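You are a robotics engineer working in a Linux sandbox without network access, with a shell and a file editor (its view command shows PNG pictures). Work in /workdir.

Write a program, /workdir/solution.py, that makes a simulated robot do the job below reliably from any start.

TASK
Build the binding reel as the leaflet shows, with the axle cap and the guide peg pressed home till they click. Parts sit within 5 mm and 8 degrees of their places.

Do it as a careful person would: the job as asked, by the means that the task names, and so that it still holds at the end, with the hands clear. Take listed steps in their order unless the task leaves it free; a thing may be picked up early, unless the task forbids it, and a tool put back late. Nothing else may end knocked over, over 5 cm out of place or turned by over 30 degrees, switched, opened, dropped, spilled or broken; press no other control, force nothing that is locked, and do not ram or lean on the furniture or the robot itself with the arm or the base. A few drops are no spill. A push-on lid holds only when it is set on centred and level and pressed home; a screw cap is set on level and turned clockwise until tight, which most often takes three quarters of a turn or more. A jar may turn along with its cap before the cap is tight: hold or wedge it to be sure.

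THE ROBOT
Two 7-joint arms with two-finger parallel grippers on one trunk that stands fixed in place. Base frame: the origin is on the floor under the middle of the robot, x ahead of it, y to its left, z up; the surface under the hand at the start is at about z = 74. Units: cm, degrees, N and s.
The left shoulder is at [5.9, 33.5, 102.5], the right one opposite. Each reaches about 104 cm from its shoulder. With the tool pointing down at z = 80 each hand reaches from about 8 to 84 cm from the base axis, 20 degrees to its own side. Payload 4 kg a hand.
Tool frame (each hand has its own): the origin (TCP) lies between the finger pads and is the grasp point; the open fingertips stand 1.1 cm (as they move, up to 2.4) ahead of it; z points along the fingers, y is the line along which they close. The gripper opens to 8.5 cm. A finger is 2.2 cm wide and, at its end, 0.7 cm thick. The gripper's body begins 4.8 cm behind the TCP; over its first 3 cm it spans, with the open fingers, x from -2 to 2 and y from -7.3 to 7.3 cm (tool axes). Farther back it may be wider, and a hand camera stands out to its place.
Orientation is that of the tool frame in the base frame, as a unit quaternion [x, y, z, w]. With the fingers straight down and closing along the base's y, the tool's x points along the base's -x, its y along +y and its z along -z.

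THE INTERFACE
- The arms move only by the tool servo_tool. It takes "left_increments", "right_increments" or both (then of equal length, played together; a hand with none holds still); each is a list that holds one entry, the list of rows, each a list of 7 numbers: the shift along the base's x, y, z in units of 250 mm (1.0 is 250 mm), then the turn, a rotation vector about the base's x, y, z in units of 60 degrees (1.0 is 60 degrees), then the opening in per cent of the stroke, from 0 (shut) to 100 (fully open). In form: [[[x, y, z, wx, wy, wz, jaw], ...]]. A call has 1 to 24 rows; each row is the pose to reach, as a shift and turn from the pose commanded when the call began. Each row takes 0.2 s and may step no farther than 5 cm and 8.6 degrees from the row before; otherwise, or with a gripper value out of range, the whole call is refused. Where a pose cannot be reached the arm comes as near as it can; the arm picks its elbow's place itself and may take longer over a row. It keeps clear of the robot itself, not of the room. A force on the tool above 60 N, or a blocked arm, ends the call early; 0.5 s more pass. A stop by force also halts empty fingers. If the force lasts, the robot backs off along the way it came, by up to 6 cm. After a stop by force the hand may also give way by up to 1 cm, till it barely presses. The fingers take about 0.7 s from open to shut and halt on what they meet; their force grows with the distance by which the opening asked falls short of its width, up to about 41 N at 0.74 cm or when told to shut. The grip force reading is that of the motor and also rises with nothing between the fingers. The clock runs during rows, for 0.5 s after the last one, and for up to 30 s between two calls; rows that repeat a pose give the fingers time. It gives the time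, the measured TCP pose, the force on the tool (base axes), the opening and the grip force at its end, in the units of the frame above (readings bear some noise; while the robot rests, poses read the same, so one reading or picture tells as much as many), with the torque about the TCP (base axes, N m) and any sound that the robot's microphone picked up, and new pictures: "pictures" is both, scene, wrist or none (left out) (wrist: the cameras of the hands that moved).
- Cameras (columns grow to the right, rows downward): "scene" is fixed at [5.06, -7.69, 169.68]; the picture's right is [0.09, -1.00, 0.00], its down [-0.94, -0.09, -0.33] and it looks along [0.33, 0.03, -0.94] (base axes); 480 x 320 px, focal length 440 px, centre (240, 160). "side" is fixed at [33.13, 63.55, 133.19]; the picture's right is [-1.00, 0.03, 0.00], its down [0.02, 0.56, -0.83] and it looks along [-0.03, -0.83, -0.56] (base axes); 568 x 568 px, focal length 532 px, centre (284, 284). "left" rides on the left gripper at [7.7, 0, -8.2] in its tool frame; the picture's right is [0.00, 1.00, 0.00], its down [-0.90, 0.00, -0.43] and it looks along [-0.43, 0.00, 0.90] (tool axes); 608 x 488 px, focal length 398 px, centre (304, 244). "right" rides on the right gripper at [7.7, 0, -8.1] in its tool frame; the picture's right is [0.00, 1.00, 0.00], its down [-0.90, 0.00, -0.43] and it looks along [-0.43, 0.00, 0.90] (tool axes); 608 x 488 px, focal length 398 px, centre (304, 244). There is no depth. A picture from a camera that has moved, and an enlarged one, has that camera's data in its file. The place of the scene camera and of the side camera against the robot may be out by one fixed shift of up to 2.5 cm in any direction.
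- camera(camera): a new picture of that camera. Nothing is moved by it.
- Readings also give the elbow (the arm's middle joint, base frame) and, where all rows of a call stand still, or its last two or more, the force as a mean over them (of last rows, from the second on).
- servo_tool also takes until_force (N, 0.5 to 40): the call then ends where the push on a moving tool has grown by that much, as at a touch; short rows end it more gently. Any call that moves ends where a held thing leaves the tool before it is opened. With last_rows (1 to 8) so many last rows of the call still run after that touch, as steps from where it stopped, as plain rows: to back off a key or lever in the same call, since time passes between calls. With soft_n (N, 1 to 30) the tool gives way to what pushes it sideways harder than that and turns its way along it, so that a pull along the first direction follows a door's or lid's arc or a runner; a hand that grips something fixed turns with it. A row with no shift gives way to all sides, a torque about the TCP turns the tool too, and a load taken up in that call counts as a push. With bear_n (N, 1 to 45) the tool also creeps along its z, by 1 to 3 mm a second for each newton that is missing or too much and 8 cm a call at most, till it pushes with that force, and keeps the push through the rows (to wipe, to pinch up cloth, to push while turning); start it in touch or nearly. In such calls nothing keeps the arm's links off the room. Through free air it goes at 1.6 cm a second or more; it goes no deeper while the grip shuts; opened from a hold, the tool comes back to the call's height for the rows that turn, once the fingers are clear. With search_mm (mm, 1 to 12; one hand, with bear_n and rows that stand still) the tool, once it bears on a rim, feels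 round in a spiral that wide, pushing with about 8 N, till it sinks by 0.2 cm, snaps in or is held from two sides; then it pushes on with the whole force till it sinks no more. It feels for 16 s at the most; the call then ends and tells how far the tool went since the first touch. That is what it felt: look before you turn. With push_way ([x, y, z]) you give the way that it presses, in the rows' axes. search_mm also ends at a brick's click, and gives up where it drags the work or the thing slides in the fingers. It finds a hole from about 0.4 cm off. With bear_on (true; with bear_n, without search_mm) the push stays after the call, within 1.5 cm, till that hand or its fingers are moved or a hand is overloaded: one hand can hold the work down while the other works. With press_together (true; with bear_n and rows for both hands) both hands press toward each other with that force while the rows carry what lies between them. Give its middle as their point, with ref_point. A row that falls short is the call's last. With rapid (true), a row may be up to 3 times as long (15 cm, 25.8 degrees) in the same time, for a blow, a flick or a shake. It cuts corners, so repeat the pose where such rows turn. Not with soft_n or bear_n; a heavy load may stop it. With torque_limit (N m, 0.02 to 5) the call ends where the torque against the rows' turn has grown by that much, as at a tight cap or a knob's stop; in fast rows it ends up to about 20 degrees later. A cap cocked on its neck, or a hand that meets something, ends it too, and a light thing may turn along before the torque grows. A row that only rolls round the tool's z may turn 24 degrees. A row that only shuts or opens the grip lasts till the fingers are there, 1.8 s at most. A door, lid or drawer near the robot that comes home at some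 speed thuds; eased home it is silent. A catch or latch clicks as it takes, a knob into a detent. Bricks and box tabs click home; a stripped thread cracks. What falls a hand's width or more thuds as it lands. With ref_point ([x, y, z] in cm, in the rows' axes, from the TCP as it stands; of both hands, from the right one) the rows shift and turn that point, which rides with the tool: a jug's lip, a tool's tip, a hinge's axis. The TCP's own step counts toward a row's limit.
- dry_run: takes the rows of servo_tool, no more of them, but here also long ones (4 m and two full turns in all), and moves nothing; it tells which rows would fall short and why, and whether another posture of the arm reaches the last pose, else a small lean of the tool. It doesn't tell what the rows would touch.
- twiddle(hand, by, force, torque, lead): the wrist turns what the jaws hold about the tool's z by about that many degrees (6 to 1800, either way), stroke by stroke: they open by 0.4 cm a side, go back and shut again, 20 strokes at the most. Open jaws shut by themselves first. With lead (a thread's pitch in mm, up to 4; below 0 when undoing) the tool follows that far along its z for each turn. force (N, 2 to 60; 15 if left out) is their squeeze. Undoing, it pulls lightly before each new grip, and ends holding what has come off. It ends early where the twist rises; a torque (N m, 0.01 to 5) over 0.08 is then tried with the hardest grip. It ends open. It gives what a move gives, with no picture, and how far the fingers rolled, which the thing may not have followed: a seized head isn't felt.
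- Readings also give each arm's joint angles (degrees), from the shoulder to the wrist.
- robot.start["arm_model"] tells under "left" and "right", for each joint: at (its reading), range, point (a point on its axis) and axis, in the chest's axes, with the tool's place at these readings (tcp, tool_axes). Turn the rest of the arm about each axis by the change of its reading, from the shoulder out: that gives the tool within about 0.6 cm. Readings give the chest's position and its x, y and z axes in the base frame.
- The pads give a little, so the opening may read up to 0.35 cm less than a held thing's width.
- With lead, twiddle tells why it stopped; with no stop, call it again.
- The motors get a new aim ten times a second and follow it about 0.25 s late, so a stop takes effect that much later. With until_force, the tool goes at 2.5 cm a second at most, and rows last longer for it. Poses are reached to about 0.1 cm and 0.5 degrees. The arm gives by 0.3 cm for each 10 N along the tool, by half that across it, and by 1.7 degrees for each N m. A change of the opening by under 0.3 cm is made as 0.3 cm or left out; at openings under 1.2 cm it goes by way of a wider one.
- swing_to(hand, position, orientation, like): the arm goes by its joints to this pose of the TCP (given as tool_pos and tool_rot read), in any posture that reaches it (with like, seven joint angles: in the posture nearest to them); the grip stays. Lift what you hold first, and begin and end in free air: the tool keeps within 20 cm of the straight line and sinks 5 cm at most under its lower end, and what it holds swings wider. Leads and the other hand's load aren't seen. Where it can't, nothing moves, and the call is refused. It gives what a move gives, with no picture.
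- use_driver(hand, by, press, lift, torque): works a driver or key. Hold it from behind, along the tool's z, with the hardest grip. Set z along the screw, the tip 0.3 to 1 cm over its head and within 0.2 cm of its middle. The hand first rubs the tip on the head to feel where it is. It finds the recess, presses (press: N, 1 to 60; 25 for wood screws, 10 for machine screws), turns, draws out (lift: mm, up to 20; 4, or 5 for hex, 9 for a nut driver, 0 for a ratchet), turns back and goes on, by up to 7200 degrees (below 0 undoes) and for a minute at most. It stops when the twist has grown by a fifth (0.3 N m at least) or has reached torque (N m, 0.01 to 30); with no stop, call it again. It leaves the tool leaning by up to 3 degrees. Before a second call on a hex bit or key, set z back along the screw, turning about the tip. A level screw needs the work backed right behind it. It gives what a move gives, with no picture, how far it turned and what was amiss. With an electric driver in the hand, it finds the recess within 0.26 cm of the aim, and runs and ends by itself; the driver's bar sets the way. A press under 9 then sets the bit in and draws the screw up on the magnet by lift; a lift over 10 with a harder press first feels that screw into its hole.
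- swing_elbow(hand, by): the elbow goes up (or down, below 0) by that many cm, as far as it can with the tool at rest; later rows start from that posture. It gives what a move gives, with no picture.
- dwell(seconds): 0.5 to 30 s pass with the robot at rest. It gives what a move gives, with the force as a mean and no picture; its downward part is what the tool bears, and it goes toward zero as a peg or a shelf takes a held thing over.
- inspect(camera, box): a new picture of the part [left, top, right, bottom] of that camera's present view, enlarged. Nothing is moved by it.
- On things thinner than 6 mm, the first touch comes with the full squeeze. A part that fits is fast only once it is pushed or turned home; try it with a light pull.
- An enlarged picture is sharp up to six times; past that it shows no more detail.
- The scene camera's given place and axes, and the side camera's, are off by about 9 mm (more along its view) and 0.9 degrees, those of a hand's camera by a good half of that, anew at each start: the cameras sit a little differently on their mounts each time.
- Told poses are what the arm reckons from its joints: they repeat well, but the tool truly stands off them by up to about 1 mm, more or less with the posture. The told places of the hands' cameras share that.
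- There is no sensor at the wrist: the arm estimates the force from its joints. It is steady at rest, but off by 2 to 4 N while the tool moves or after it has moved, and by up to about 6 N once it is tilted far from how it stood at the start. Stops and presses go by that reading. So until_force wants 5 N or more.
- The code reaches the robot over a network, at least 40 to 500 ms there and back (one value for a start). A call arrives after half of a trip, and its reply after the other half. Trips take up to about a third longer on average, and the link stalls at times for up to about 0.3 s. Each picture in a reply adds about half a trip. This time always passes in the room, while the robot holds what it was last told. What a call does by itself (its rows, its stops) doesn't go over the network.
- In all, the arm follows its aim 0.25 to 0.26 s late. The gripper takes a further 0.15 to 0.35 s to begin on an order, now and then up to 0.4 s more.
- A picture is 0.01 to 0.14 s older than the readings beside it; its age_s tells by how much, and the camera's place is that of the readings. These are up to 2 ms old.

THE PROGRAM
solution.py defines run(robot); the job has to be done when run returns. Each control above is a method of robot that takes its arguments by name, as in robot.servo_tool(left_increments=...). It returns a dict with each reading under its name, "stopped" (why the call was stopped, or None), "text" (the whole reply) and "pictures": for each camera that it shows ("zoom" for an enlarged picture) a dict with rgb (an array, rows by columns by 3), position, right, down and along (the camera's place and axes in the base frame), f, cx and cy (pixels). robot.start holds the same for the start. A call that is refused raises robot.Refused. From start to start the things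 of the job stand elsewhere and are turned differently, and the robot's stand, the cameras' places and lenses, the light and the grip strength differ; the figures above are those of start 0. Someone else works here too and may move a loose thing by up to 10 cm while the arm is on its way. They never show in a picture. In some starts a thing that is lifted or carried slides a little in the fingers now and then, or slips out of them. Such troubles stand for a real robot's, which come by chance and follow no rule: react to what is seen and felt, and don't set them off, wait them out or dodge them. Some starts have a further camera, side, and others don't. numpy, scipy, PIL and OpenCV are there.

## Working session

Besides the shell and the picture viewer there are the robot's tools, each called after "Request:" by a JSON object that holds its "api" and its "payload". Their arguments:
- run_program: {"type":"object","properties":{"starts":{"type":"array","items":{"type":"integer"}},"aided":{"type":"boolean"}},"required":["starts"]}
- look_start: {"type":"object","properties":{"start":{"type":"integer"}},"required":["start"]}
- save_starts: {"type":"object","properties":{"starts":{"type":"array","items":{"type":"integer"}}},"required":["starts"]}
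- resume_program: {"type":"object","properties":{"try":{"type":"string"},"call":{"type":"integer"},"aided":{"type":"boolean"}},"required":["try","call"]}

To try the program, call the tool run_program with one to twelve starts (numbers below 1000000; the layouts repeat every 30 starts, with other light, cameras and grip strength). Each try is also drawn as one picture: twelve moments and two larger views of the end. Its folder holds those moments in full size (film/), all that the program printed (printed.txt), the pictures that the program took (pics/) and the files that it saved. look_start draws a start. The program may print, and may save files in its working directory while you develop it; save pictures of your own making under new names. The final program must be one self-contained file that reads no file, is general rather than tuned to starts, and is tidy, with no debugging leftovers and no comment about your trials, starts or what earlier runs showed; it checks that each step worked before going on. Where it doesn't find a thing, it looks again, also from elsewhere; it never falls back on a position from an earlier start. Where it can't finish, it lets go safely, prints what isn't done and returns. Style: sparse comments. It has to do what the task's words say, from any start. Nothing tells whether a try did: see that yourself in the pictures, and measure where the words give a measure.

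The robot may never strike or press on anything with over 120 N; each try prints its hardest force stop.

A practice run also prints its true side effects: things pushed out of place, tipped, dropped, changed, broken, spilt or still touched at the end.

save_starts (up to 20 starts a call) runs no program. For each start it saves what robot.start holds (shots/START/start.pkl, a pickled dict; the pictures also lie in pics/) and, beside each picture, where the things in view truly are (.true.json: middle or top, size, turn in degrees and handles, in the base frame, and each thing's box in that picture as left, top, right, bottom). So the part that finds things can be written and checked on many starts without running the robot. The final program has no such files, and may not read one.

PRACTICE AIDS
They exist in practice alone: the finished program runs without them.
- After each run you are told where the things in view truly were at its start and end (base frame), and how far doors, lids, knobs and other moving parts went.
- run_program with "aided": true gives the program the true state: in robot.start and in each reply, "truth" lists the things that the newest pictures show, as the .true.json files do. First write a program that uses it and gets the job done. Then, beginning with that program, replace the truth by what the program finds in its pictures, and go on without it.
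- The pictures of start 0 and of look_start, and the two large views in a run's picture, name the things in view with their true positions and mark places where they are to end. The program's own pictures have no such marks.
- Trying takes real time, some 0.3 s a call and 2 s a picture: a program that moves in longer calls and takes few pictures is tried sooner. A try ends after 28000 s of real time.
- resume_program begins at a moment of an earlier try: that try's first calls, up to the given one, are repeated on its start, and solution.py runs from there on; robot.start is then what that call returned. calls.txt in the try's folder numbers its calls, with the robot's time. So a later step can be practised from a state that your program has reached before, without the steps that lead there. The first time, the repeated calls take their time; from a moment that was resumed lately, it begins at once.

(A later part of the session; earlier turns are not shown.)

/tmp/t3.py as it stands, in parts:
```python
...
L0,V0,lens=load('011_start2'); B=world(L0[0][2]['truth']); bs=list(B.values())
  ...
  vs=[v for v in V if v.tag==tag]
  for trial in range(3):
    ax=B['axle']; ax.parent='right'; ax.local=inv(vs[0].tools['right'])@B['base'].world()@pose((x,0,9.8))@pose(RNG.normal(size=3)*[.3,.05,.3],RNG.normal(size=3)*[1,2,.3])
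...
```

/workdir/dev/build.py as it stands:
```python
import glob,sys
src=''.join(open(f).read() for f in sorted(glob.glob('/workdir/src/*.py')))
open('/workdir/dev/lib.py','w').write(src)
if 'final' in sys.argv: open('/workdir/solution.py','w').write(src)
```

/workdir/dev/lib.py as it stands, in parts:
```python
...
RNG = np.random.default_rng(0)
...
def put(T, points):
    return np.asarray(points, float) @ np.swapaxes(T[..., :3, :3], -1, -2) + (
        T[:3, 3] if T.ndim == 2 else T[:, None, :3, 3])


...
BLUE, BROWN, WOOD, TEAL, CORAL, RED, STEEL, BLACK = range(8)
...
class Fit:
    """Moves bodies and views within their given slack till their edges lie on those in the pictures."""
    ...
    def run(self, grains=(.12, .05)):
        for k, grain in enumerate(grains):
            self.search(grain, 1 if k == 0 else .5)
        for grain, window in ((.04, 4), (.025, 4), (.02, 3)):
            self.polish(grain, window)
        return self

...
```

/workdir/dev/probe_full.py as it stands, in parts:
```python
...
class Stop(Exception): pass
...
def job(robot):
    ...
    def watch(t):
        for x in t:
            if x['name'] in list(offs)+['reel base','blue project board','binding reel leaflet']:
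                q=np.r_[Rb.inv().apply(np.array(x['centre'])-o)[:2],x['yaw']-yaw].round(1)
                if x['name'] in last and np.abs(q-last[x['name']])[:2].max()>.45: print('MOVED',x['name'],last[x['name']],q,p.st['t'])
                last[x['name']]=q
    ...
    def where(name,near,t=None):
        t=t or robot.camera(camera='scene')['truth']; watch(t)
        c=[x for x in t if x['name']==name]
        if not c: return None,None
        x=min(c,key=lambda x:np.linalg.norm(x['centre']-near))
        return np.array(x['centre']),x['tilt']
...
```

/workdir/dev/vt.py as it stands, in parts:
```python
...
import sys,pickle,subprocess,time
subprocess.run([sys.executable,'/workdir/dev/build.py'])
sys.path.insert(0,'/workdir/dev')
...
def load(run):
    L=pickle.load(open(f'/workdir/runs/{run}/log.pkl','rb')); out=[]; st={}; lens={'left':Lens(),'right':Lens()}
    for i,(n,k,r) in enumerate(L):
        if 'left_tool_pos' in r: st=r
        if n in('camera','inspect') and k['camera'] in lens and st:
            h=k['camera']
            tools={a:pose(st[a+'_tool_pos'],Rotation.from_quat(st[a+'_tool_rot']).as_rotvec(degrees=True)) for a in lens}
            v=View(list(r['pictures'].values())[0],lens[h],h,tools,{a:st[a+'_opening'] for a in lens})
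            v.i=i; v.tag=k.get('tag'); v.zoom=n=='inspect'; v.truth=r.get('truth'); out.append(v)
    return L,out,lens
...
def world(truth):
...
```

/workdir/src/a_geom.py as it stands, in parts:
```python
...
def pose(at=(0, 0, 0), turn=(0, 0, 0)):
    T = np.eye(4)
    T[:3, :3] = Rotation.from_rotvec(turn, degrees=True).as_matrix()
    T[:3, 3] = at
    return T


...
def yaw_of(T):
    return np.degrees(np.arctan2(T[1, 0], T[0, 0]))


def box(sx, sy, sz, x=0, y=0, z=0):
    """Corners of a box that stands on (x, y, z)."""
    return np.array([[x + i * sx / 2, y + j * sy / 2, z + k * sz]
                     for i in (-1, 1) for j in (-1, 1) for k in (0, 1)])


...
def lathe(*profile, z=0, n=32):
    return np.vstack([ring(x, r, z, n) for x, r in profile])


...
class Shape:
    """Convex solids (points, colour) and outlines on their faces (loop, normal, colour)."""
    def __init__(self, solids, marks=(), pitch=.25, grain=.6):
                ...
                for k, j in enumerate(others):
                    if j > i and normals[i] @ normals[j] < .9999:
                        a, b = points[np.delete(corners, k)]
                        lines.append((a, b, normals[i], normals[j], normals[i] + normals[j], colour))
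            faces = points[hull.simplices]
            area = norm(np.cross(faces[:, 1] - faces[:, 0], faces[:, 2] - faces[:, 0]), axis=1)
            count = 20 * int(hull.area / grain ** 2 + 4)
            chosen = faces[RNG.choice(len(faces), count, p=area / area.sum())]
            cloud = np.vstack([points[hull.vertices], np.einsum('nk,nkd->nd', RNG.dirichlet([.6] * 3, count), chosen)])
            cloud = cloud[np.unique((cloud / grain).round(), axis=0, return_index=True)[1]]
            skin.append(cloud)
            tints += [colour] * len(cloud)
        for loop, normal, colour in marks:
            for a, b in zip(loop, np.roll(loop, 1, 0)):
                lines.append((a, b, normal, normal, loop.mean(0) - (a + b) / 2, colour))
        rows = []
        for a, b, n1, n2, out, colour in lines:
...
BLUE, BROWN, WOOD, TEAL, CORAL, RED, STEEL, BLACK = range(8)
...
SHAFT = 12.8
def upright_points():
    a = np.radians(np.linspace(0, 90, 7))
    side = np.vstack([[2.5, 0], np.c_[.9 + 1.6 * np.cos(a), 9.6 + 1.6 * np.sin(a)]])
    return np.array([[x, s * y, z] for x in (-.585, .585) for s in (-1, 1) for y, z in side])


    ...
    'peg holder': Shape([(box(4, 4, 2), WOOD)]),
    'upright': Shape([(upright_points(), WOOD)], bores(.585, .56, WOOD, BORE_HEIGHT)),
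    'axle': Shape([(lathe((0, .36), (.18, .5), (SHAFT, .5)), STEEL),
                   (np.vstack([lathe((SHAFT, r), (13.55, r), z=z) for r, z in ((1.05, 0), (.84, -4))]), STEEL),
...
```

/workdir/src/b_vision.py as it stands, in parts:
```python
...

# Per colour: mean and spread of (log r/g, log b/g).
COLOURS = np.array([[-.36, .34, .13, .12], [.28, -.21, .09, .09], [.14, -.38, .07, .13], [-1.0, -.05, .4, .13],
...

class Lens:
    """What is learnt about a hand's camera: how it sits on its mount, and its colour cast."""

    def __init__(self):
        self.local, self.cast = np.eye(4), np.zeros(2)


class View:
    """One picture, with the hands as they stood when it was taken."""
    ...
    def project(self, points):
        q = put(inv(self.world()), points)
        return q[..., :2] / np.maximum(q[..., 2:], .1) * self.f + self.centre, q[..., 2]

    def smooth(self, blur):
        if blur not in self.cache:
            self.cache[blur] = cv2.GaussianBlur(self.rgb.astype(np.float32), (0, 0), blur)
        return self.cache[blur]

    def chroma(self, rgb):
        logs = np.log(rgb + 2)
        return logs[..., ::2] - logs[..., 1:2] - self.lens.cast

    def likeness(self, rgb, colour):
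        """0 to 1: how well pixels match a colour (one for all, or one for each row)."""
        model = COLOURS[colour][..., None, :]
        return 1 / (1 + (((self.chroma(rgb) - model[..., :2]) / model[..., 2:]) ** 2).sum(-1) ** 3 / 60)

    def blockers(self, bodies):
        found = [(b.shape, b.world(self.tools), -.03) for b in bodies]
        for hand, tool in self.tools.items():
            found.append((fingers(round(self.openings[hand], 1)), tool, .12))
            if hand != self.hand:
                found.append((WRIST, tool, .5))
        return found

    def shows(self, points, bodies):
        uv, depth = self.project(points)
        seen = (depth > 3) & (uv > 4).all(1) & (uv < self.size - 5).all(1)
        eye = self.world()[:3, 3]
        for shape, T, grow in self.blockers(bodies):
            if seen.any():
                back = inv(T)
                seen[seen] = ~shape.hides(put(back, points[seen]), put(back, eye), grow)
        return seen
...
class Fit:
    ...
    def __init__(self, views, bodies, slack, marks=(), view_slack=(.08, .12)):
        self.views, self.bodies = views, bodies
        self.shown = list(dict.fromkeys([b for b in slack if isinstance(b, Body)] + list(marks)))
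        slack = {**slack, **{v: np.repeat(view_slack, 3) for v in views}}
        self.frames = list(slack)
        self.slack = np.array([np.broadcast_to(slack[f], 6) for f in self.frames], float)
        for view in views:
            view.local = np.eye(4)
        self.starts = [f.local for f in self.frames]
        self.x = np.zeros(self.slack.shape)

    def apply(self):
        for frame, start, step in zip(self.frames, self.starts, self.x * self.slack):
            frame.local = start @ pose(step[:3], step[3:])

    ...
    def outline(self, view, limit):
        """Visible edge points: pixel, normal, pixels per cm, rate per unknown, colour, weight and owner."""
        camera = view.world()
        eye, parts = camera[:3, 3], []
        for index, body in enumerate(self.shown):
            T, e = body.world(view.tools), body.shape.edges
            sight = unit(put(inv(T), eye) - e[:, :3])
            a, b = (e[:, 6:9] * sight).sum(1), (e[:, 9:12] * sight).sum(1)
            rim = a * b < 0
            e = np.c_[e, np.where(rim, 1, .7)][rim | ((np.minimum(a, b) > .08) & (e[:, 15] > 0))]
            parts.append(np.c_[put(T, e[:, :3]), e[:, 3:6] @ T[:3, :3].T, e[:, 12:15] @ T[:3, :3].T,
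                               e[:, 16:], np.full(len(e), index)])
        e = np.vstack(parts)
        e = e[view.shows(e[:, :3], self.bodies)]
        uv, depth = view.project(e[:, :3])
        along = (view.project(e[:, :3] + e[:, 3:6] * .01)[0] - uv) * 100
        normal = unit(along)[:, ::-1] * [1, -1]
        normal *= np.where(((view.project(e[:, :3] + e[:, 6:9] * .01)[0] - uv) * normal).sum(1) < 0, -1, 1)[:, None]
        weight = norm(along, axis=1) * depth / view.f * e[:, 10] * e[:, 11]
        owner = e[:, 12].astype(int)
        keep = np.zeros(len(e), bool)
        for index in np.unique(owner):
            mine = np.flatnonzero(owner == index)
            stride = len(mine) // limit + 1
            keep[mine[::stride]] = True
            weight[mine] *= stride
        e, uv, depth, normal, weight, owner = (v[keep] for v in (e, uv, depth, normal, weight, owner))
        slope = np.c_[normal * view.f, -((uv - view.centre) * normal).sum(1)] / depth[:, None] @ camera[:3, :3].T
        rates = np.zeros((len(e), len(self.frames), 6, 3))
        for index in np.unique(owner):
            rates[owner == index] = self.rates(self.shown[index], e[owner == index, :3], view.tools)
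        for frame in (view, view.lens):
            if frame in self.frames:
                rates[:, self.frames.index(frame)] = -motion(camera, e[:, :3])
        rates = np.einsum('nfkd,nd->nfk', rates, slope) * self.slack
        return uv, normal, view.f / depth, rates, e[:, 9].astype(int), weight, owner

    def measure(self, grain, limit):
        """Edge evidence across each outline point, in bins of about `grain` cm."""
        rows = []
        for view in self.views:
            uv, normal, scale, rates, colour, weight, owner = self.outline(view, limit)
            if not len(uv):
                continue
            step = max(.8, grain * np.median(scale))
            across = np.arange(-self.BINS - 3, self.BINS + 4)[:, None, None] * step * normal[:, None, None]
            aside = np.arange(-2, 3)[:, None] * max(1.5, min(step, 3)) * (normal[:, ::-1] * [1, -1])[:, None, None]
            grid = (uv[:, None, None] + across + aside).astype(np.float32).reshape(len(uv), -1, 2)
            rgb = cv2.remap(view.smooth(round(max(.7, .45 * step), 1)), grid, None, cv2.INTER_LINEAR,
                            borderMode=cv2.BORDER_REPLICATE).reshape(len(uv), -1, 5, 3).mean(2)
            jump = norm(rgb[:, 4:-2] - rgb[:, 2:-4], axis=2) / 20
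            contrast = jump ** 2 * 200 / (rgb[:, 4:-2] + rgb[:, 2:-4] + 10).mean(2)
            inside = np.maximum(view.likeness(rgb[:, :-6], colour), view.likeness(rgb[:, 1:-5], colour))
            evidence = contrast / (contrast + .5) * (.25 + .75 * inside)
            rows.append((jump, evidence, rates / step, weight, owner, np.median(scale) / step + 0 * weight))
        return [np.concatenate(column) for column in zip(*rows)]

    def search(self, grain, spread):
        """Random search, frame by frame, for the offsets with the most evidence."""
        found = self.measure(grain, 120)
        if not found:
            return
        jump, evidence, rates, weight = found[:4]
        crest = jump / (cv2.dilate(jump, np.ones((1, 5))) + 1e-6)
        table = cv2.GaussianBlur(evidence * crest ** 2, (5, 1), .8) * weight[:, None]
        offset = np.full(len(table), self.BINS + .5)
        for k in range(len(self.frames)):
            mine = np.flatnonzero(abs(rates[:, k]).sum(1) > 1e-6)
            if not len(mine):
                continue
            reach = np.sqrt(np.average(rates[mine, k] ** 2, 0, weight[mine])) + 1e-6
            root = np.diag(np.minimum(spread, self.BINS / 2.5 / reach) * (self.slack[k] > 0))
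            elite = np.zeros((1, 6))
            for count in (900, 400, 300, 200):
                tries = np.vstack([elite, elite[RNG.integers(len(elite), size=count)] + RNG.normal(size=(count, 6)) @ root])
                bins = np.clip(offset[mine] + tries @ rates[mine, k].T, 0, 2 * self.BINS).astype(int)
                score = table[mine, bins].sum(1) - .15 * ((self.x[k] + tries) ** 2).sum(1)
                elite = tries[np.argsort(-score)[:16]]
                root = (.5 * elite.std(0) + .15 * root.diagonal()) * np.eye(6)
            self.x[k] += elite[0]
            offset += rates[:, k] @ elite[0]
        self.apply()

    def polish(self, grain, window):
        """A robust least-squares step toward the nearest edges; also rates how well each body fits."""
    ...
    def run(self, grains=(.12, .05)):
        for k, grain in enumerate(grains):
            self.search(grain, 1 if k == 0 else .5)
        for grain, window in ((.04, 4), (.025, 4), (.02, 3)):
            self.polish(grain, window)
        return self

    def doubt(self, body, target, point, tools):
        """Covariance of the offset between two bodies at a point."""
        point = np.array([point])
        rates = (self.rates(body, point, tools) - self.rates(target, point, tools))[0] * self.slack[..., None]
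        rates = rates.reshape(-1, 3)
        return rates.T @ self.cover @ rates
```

View /tmp/m.png

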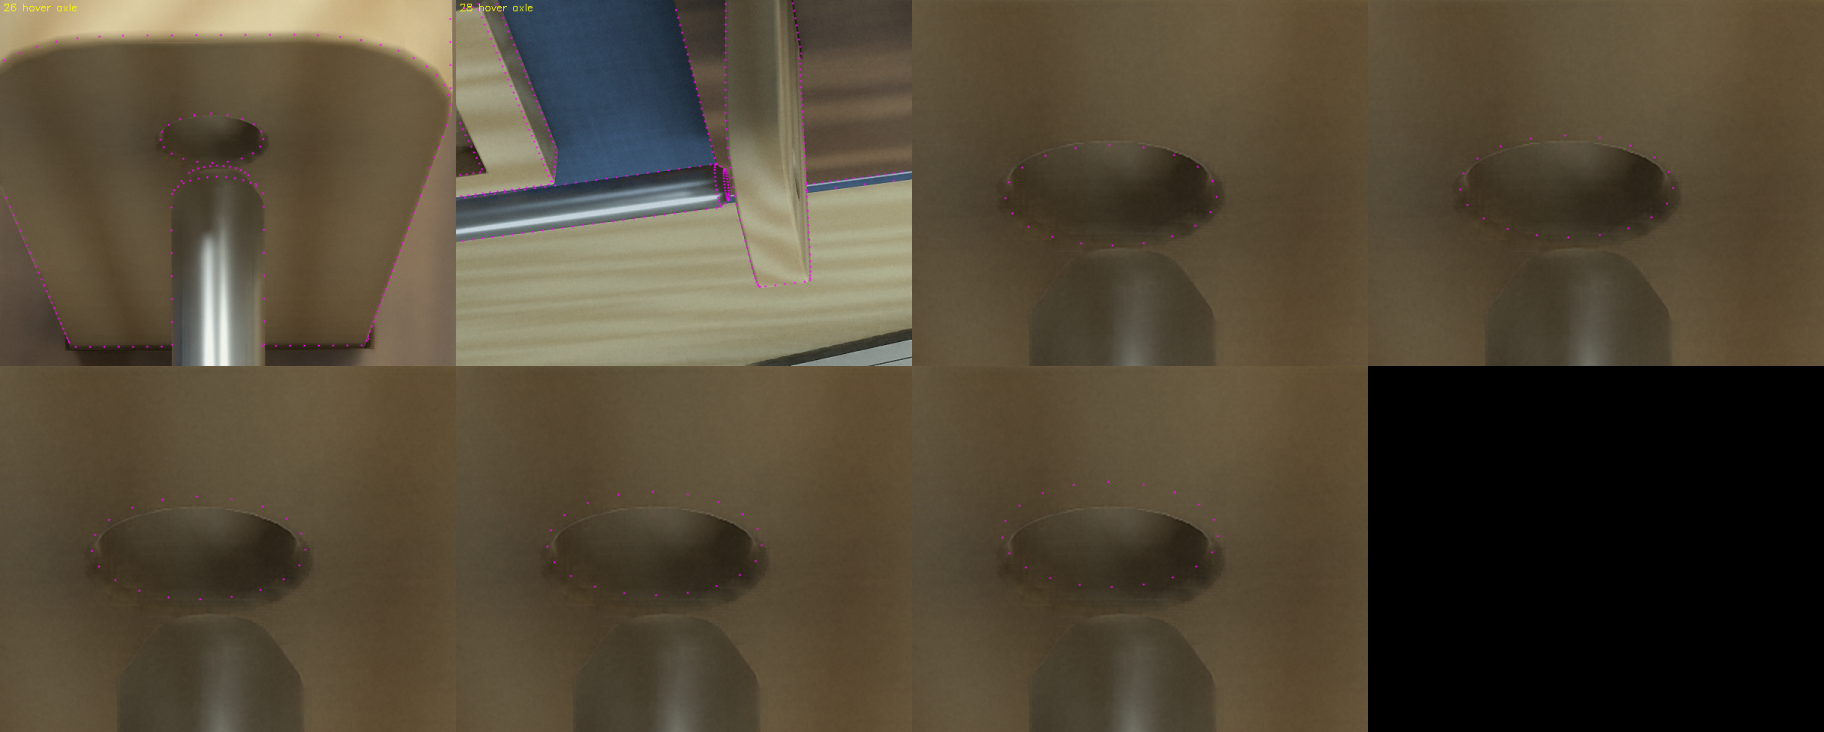

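```bash
cd /workdir; cat > /tmp/t4.py <<'E'
import sys,json; sys.path.insert(0,'/workdir/dev')
from vt import *
stats={}; 
for s in range(30):
    st=pickle.load(open(f'shots/{s}/start.pkl','rb')); tr={}
    for c in st['pictures']:
        j=json.load(open(f'shots/{s}/pics/000_{c}.true.json'))
        for x in (j if isinstance(j,list) else j['things']): tr[x['name']]=x
    try: B=world(list(tr.values()))
    except KeyError as e: print(s,'missing',e); continue
    bs=list(B.values()); lf=tr.get('binding reel leaflet')
    if lf and s%1==0: print(s,put(inv(B['board'].local),lf['centre']).round(0)[:2],round(lf['yaw']-yaw_of(B['board'].local)),end='; ')
    if s==1: print(lf)
    tools={a:pose(st[a+'_tool_pos'],Rotation.from_quat(st[a+'_tool_rot']).as_rotvec(degrees=True)) for a in('left','right')}
    for h in tools:
        v=View(st['pictures'][h],Lens(),h,tools,dict(left=8.5,right=8.5))
        f=Fit([v],bs,{v.lens:[.6]*3+[.5]*3},[b for b in bs if b.name!='board']).run((.25,.12,.05))
        lab=np.full(v.rgb.shape[:2],-1,np.int16); eye=v.world()[:3,3]
        pts=[];
        for b in bs:
            for hull in b.shape.hulls:
                w=RNG.dirichlet([.3]*3,400 if b.name in('board','base') else 100); p=np.einsum('nk,nkd->nd',w,hull[RNG.integers(len(hull),size=(len(w),3))])
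                p=.85*p+.15*hull.mean(0); P=put(b.world(),p)
                if b.name in('board',): P[:,2]=74.8
                ok=v.shows(P,[o for o in bs if o is not b]); uv=v.project(P[ok])[0].round().astype(int)
                if len(uv)>10:
                    rgb=v.smooth(1.)[uv[:,1],uv[:,0]]; col=b.shape.tints[0] if b.name!='axle' else (RED if hull is b.shape.hulls[2] else STEEL)
                    stats.setdefault(col,{}).setdefault((s,h),[]).append(np.c_[v.chroma(rgb),rgb.mean(1)])
print()
med={k:np.median(np.vstack(x),0) for k,x in stats[BLUE].items()}; m0=np.median(list(med.values()),0); print('blue',m0,np.std(list(med.values()),0),np.min(list(med.values()),0),np.max(list(med.values()),0))
for c in sorted(stats):
    a=np.vstack([np.vstack(x) for x in stats[c].values()]); b=np.vstack([np.vstack(x)-(med[k]-m0)*[1,1,0] for k,x in stats[c].items() if k in med])
    print(c,len(stats[c]),'raw',np.percentile(a[:,0],[10,50,90]).round(2),np.percentile(a[:,1],[10,50,90]).round(2),'wb',np.percentile(b[:,0],[10,50,90]).round(2),np.percentile(b[:,1],[10,50,90]).round(2),np.percentile(a[:,2],[5,50,95]).round())
E
python3 /tmp/t4.py
```

```text
0 [-12.  30.] 6; 1 [13. 32.] 0; {'name': 'binding reel leaflet', 'centre': [77.6, -3.0, 87.3], 'size': [42.0, 19.3, 26.5], 'yaw': -91.0, 'tilt': 0, 'foot_top_z': [74.0, 100.5], 'box': [0, 252, 177, 518]}
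3 [-13.  29.] 2; 4 [-11.  30.] 7; 5 [ 1. 30.] 3; 6 [-6. 30.] -7; 8 [ 7. 31.] 1; 10 [11. 29.] 5; 11 [-3. 30.] -6; 12 [-2. 31.] 8; 13 [-2. 31.] -11; 14 [12. 30.] 1; 15 [-6. 33.] -15; 16 [ 1. 31.] -12; 17 [ 4. 31.] -6; 18 [-1. 30.] -7; 19 [ 3. 32.] -4; 20 [ 3. 32.] 1; 22 [-1. 32.] 11; 23 [-7. 32.] 8; 24 [-2. 32.] -11; 25 [ 6. 31.] -4; 26 [ 8. 31.] -4; 27 [-3. 29.] 0; 29 [-11.  29.] 0; 
blue [-0.258  0.269 76.624] [ 0.044  0.039 14.452] [-0.394  0.138 53.637] [ -0.2     0.336 121.058]
0 60 raw [-0.34 -0.26 -0.2 ] [0.2  0.27 0.32] wb [-0.28 -0.26 -0.23] [0.24 0.27 0.28] [ 51.  78. 107.]
1 59 raw [0.13 0.21 0.27] [-0.3  -0.21 -0.11] wb [0.16 0.21 0.27] [-0.28 -0.19 -0.12] [ 60.  87. 122.]
2 60 raw [0.04 0.12 0.18] [-0.32 -0.24 -0.17] wb [0.08 0.12 0.16] [-0.29 -0.23 -0.18] [ 62. 118. 173.]
3 36 raw [-0.68 -0.5  -0.28] [-0.12 -0.05  0.01] wb [-0.66 -0.48 -0.27] [-0.11 -0.05 -0.01] [ 62. 105. 157.]
4 25 raw [0.34 0.41 0.47] [-0.16 -0.11 -0.08] wb [0.39 0.44 0.47] [-0.14 -0.13 -0.1 ] [ 78. 111. 145.]
5 41 raw [0.5  0.9  1.04] [-0.17 -0.05  0.02] wb [0.52 0.92 1.03] [-0.16 -0.05  0.01] [ 43.  73. 108.]
6 21 raw [-0.12 -0.02  0.08] [-0.16 -0.    0.06] wb [-0.11 -0.02  0.08] [-0.15  0.01  0.09] [ 41.  94. 197.]
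```

```bash
cd /workdir; python3 - <<'E'
s=open('src/a_geom.py').read()
s=s.replace("lathe((0, .36), (.18, .5), (SHAFT, .5))","lathe((0, .32), (.24, .5), (SHAFT, .5))")
s=s.replace("""    'upright': Shape([(upright_points()""","""    'leaflet': Shape([(np.array([[x, y, z] for x in (-36, 36) for y, z in ((18, 0), (26, 26), (42, 0))]), BLACK)],
                     pitch=9, grain=9),
    'table': Shape([(box(200, 200, 5, z=-5.8), WOOD)], pitch=99, grain=99),
    'upright': Shape([(upright_points()""")
open('src/a_geom.py','w').write(s)
s=open('src/b_vision.py').read()
a=s.index("# Per colour"); b=s.index("class Lens")
s=s[:a]+'''# Per colour: mean and spread of its warmth and of its tint toward magenta.
COLOURS = np.array([[-.265, .005, .06, .035], [.2, .01, .06, .035], [.175, -.055, .055, .025], [-.22, -.28, .09, .11],
                    [.28, .155, .06, .045], [.47, .42, .13, .13], [0, -.01, .08, .035]])


'''+s[b:]
a=s.index("    def chroma("); b=s.index("    def blockers(")
s=s[:a]+'''    def chroma(self, rgb):
        return np.log(rgb + 2) @ np.float32([[.5, .5], [0, -1], [-.5, .5]]) - self.lens.cast

    def likeness(self, rgb, colours):
        """0 to 1: how well each row of pixels may be of that row's colour."""
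        model = COLOURS[colours][:, None]
        return 1 / (1 + (((self.chroma(rgb) - model[..., :2]) / model[..., 2:]) ** 2).sum(-1) ** 3 / 900)

    def shares(self):
        """For each pixel, the odds of each colour; black counts as none."""
        rgb = self.smooth(1.2)
        off = (((self.chroma(rgb)[..., None, :] - COLOURS[:, :2]) / COLOURS[:, 2:]) ** 2).sum(-1)
        odds = (1 + off / 6) ** -4 / np.sqrt(COLOURS[:, 2:].prod(1))
        return odds / odds.sum(-1, keepdims=True) * np.clip(rgb.max(-1, keepdims=True) / 15 - 2, 0, 1)

    def mask(self, things):
        mask = np.zeros(self.rgb.shape[:2], np.uint8)
        for shape, T in things:
            for hull in shape.hulls:
                uv, depth = self.project(put(T, hull))
                if depth.max() > 2:
                    cv2.fillConvexPoly(mask, cv2.convexHull(uv.round().astype(np.int32)), 1)
        return cv2.dilate(mask, np.ones((3, 3))) > 0

'''+s[b:]
s=s.replace("""        self.shown = list(dict.fromkeys([b for b in slack if isinstance(b, Body)] + list(marks)))""","""        self.shown = list(dict.fromkeys([b for b in slack if getattr(b, 'shape', None)] + list(marks)))""")
s=s.replace("""np.c_[e, np.where(rim, 1, .7)]""","""np.c_[e, rim]""")
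s=s.replace("""view.f * e[:, 10] * e[:, 11]""","""view.f * e[:, 10] * (.7 + .3 * e[:, 11])""")
s=s.replace("""        return uv, normal, view.f / depth, rates, e[:, 9].astype(int), weight, owner""","""        return uv, normal, view.f / depth, rates, e[:, 9].astype(int), e[:, 11], weight, owner""")
s=s.replace("colour, weight, owner = self.outline","colour, rim, weight, owner = self.outline")
s=s.replace("pixels per cm, rate per unknown, colour, weight and owner","pixels per cm, rates, colour, rim or crease, weight, owner")
s=s.replace("""            inside = np.maximum(view.likeness(rgb[:, :-6], colour), view.likeness(rgb[:, 1:-5], colour))
            evidence = contrast / (contrast + .5) * (.25 + .75 * inside)
""","""            like = view.likeness(rgb, colour)
            inside, outside = np.maximum(like[:, :-6], like[:, 1:-5]), np.minimum(like[:, 6:], like[:, 5:-1])
            apart = 1 - .5 * outside * (rim * (colour > WOOD))[:, None]
            evidence = contrast / (contrast + .5) * (.25 + .75 * inside) * apart
""")
a=s.index("            reach = np.sqrt(np.average"); b=s.index("        self.apply()\n\n    def polish")
s=s[:a]+'''            effect = rates[mine, k]
            sizes, axes = np.linalg.eigh(effect.T @ (effect * weight[mine, None]) / weight[mine].sum())
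            sigma = np.minimum(spread, self.BINS / 2.2 / np.sqrt(abs(sizes) + 1e-9))
            floor = np.minimum(sigma * .3, .5 / np.sqrt(abs(sizes) + 1e-9))
            elite = np.zeros((1, 6))
            for count, shrink in ((1500, 1), (800, .4), (500, .2), (300, .1), (200, 0)):
                noise = RNG.normal(size=(count, 6)) * np.maximum(sigma * shrink, floor) @ axes.T * (self.slack[k] > 0)
                tries = np.vstack([elite, elite[RNG.integers(len(elite), size=count)] + noise])
                bins = np.clip(offset[mine] + tries @ effect.T, 0, 2 * self.BINS).astype(int)
                score = table[mine, bins].sum(1) - .15 * ((self.x[k] + tries) ** 2).sum(1)
                elite = tries[np.argsort(-score)[:count // 30]]
            self.x[k] += elite[0]
            offset += rates[:, k] @ elite[0]
'''+s[b:]
s=s.replace("""    def doubt(self""","""    def forecast(self):
        \"\"\"How sure the fit would be, judged without the pictures.\"\"\"
        sure = np.eye(self.x.size)
        for view in self.views:
            _, _, scale, rates, _, _, weight, _ = self.outline(view, 80)
            rates = rates.reshape(len(rates), self.x.size)
            sure += rates.T @ (rates * (.5 * weight / (.25 + (.025 * scale) ** 2))[:, None])
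        self.cover = inv(sure)
        return self

    def doubt(self""")
s=s.replace("""            self.polish(grain, window)
        return self
""","""            self.polish(grain, window)
        self.score = sum(self.quality[b] * self.extent[b] ** .5 for b in self.shown) - .01 * (self.x ** 2).sum()
        return self
""")
s+='''

def best_fit(views, bodies, slack, marks=(), grains=(.12, .05), tries=2):
    """The best of several fits from the same beginning."""
    starts, fits = {frame: frame.local for frame in slack}, []
    for _ in range(tries):
        for frame, local in starts.items():
            frame.local = local
        fits.append(Fit(views, bodies, slack, marks).run(grains))
    best = max(fits, key=lambda fit: fit.score)
    best.apply()
    return best


class Hunt:
    """Looks for a shape by its colours, where no known body explains them."""

    def __init__(self, views, shape, known, board=None):
        self.views, self.shape, self.maps = views, shape, []
        chosen = RNG.permutation(len(shape.skin))[:90]
        self.points, tints = shape.middle + .92 * (shape.skin[chosen] - shape.middle), shape.tints[chosen]
        colours, self.layer = np.unique(tints, return_inverse=True)
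        for view in views:
            odds = view.shares()
            hands = view.mask([(shape, T) for shape, T, _ in view.blockers([])])
            cover = view.mask([(b.shape, b.world(view.tools)) for b in known if b.name != 'base'])
            layers = []
            for colour in colours:
                vote = 2 * odds[..., colour] - 1
                alike = view.mask([(b.shape, b.world(view.tools)) for b in known if colour in b.shape.tints])
                if board and colour in (WOOD, BROWN):
                    alike |= ~view.mask([(board.shape, board.world())])
                vote = np.where(alike, np.minimum(vote, .1), vote)
                vote = np.where(cover, np.maximum(vote, -.15), vote)
                layers.append(cv2.copyMakeBorder(np.where(hands, 0, vote), 1, 1, 1, 1, cv2.BORDER_CONSTANT, value=0))
            self.maps.append(np.float32(layers))

    def votes(self, points, layer):
        total = 0
        for view, maps in zip(self.views, self.maps):
            u, v = np.moveaxis(np.clip(view.project(points)[0] + 1.5, 0, view.size + 1).astype(int), -1, 0)
            total = total + maps[layer, v, u]
        return total / len(self.views)

    def score(self, poses):
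        return np.concatenate([self.votes(put(part, self.points), self.layer).mean(1)
                               for part in np.array_split(poses, len(poses) // 2000 + 1)])

    def shaken(self, poses, shift, turn):
        """The poses with random shifts, and turns about their middles, in the room's axes."""
        middles = put(poses, [self.shape.middle])[:, 0]
        turns = Rotation.from_rotvec(RNG.normal(size=middles.shape) * turn, degrees=True).as_matrix()
        poses = poses.copy()
        poses[:, :3, :3] = turns @ poses[:, :3, :3]
        poses[:, :3, 3] = middles + RNG.normal(size=middles.shape) * shift - poses[:, :3, :3] @ self.shape.middle
        return poses

    def climb(self, poses, shift, turn, count, score=None):
        """Improves the best few unlike poses by random steps; gives (score, pose), best first."""
        score = score or self.score
        order, found = poses[np.argsort(-score(poses))[:1500]], []
        for _ in range(count):
            if not len(order):
                break
            best = order[:1]
            apart = norm(put(order, self.points[:12]) - put(best, self.points[:12]), axis=2).mean(1)
            order = order[apart > .3 * self.shape.radius]
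            for scale in (1, .8, .6, .45, .3, .2, .12):
                tries = self.shaken(best[RNG.integers(len(best), size=200)], scale * shift, scale * turn)
                tries = np.concatenate([best, tries])
                scores = score(tries)
                best = tries[np.argsort(-scores)[:6]]
            found.append((scores.max(), best[0]))
        return sorted(found, key=lambda item: -item[0])

    def on_level(self, near, reach, turn, count=2, score=None):
        """Poses of the shape slid and turned on the level it stands on."""
        poses = np.repeat(near[None], 9000, 0)
        poses[:, :2, 3] += RNG.uniform(-reach, reach, (len(poses), 2))
        turns = Rotation.from_rotvec(RNG.uniform(-turn, turn, (len(poses), 1)) * Z, degrees=True)
        poses[:, :3, :3] = turns.as_matrix() @ near[:3, :3]
        return self.climb(poses, np.array([1, 1, 0]), 6 * Z, count, score)
'''
open('src/b_vision.py','w').write(s)
E
sed -i 's/for trial in range(3)/for trial in range(6)/; s/^  if tag==.hover axle.:/  if 0:/; s/^sheet.*//' /tmp/t3.py; python3 /tmp/t3.py | cut -c1-100
```

```text
[-0.18   0.364  0.118  0.508 -0.136  0.206]
[ 0.13   0.091 -1.325  0.005  0.099  0.159]
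hover axle [ 8.536  0.05   9.812  0.683 -0.396 -0.25 ] [0.98, 0.92, 0.94, 0.87] [0.014 0.022 0.029] 
hover axle [ 8.537  0.047  9.811  0.502 -0.411 -0.238] [0.97, 0.92, 0.94, 0.88] [0.014 0.022 0.029] 
hover axle [ 8.538  0.045  9.818  0.643 -0.388 -0.249] [0.97, 0.92, 0.94, 0.87] [0.014 0.022 0.029] 
hover axle [ 8.541  0.046  9.818  0.677 -0.392 -0.26 ] [0.97, 0.92, 0.94, 0.88] [0.014 0.022 0.029] 
hover axle [ 8.541  0.045  9.818  0.545 -0.383 -0.24 ] [0.97, 0.92, 0.94, 0.88] [0.014 0.022 0.029] 
hover axle [ 8.538  0.044  9.817  0.443 -0.41  -0.245] [0.97, 0.92, 0.94, 0.88] [0.014 0.022 0.029] 
entry axle [ 7.461  0.027  9.854  0.877  0.009 -0.15 ] [0.99, 0.93, 0.95, 0.88] [0.015 0.031 0.044] 
entry axle [ 7.435  0.03   9.845  0.598 -0.101 -0.145] [0.99, 0.93, 0.95, 0.88] [0.015 0.031 0.043] 
entry axle [ 7.425  0.033  9.839  0.541 -0.15  -0.168] [0.99, 0.93, 0.95, 0.87] [0.015 0.031 0.043] 
entry axle [ 7.435  0.032  9.841  0.615 -0.113 -0.152] [0.99, 0.93, 0.95, 0.88] [0.015 0.031 0.042] 
entry axle [ 7.409  0.031  9.836  0.313 -0.217 -0.16 ] [0.99, 0.93, 0.95, 0.87] [0.015 0.031 0.042] 
entry axle [ 7.44   0.031  9.841  0.573 -0.1   -0.14 ] [0.99, 0.93, 0.95, 0.88] [0.015 0.031 0.044] 
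mid axle [ 3.15  -0.069  9.942  0.34   0.059  0.106] [1.0, 0.94, 0.92, 0.95] [0.03  0.033 0.156] [ 7
mid axle [ 3.142  0.072  9.796  0.363 -0.381 -0.351] [1.0, 0.94, 0.93, 0.95] [0.029 0.033 0.154] [ 7
mid axle [ 3.146  0.038  9.831  0.408 -0.272 -0.239] [1.0, 0.94, 0.92, 0.95] [0.029 0.033 0.154] [ 7
mid axle [ 3.146 -0.043  9.918  0.632 -0.015 -0.044] [1.0, 0.94, 0.93, 0.94] [0.03  0.033 0.156] [ 7
mid axle [ 3.148  0.063  9.805  0.363 -0.317 -0.285] [1.0, 0.94, 0.93, 0.94] [0.029 0.033 0.154] [ 7
mid axle [ 2.938 -0.147 10.022  1.365 -0.733 -0.727] [1.0, 0.94, 0.93, 0.9] [0.031 0.037 0.156] [ 7.
in axle [ 1.344  0.025  9.004  3.168 -2.351 -0.261] [0.97, 0.94, 0.93, 0.75] [0.025 0.028 0.039] [ 7
in axle [ 1.375  0.016  9.81   0.072 -0.29  -0.165] [1.0, 0.95, 0.96, 0.88] [0.023 0.027 0.035] [ 7.
in axle [ 1.335  0.017  9.01   3.068 -2.366 -0.229] [0.97, 0.94, 0.94, 0.74] [0.025 0.028 0.04 ] [ 7
in axle [ 1.368  0.016  9.813  0.157 -0.309 -0.206] [1.0, 0.95, 0.96, 0.88] [0.023 0.027 0.035] [ 7.
in axle [ 1.337  0.02   9.008  3.082 -2.383 -0.244] [0.97, 0.94, 0.94, 0.75] [0.025 0.028 0.039] [ 7
in axle [ 1.657  0.269  9.512 -2.929  0.653  1.37 ] [0.99, 0.94, 0.96, 0.73] [0.023 0.03  0.04 ] [ 7
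```

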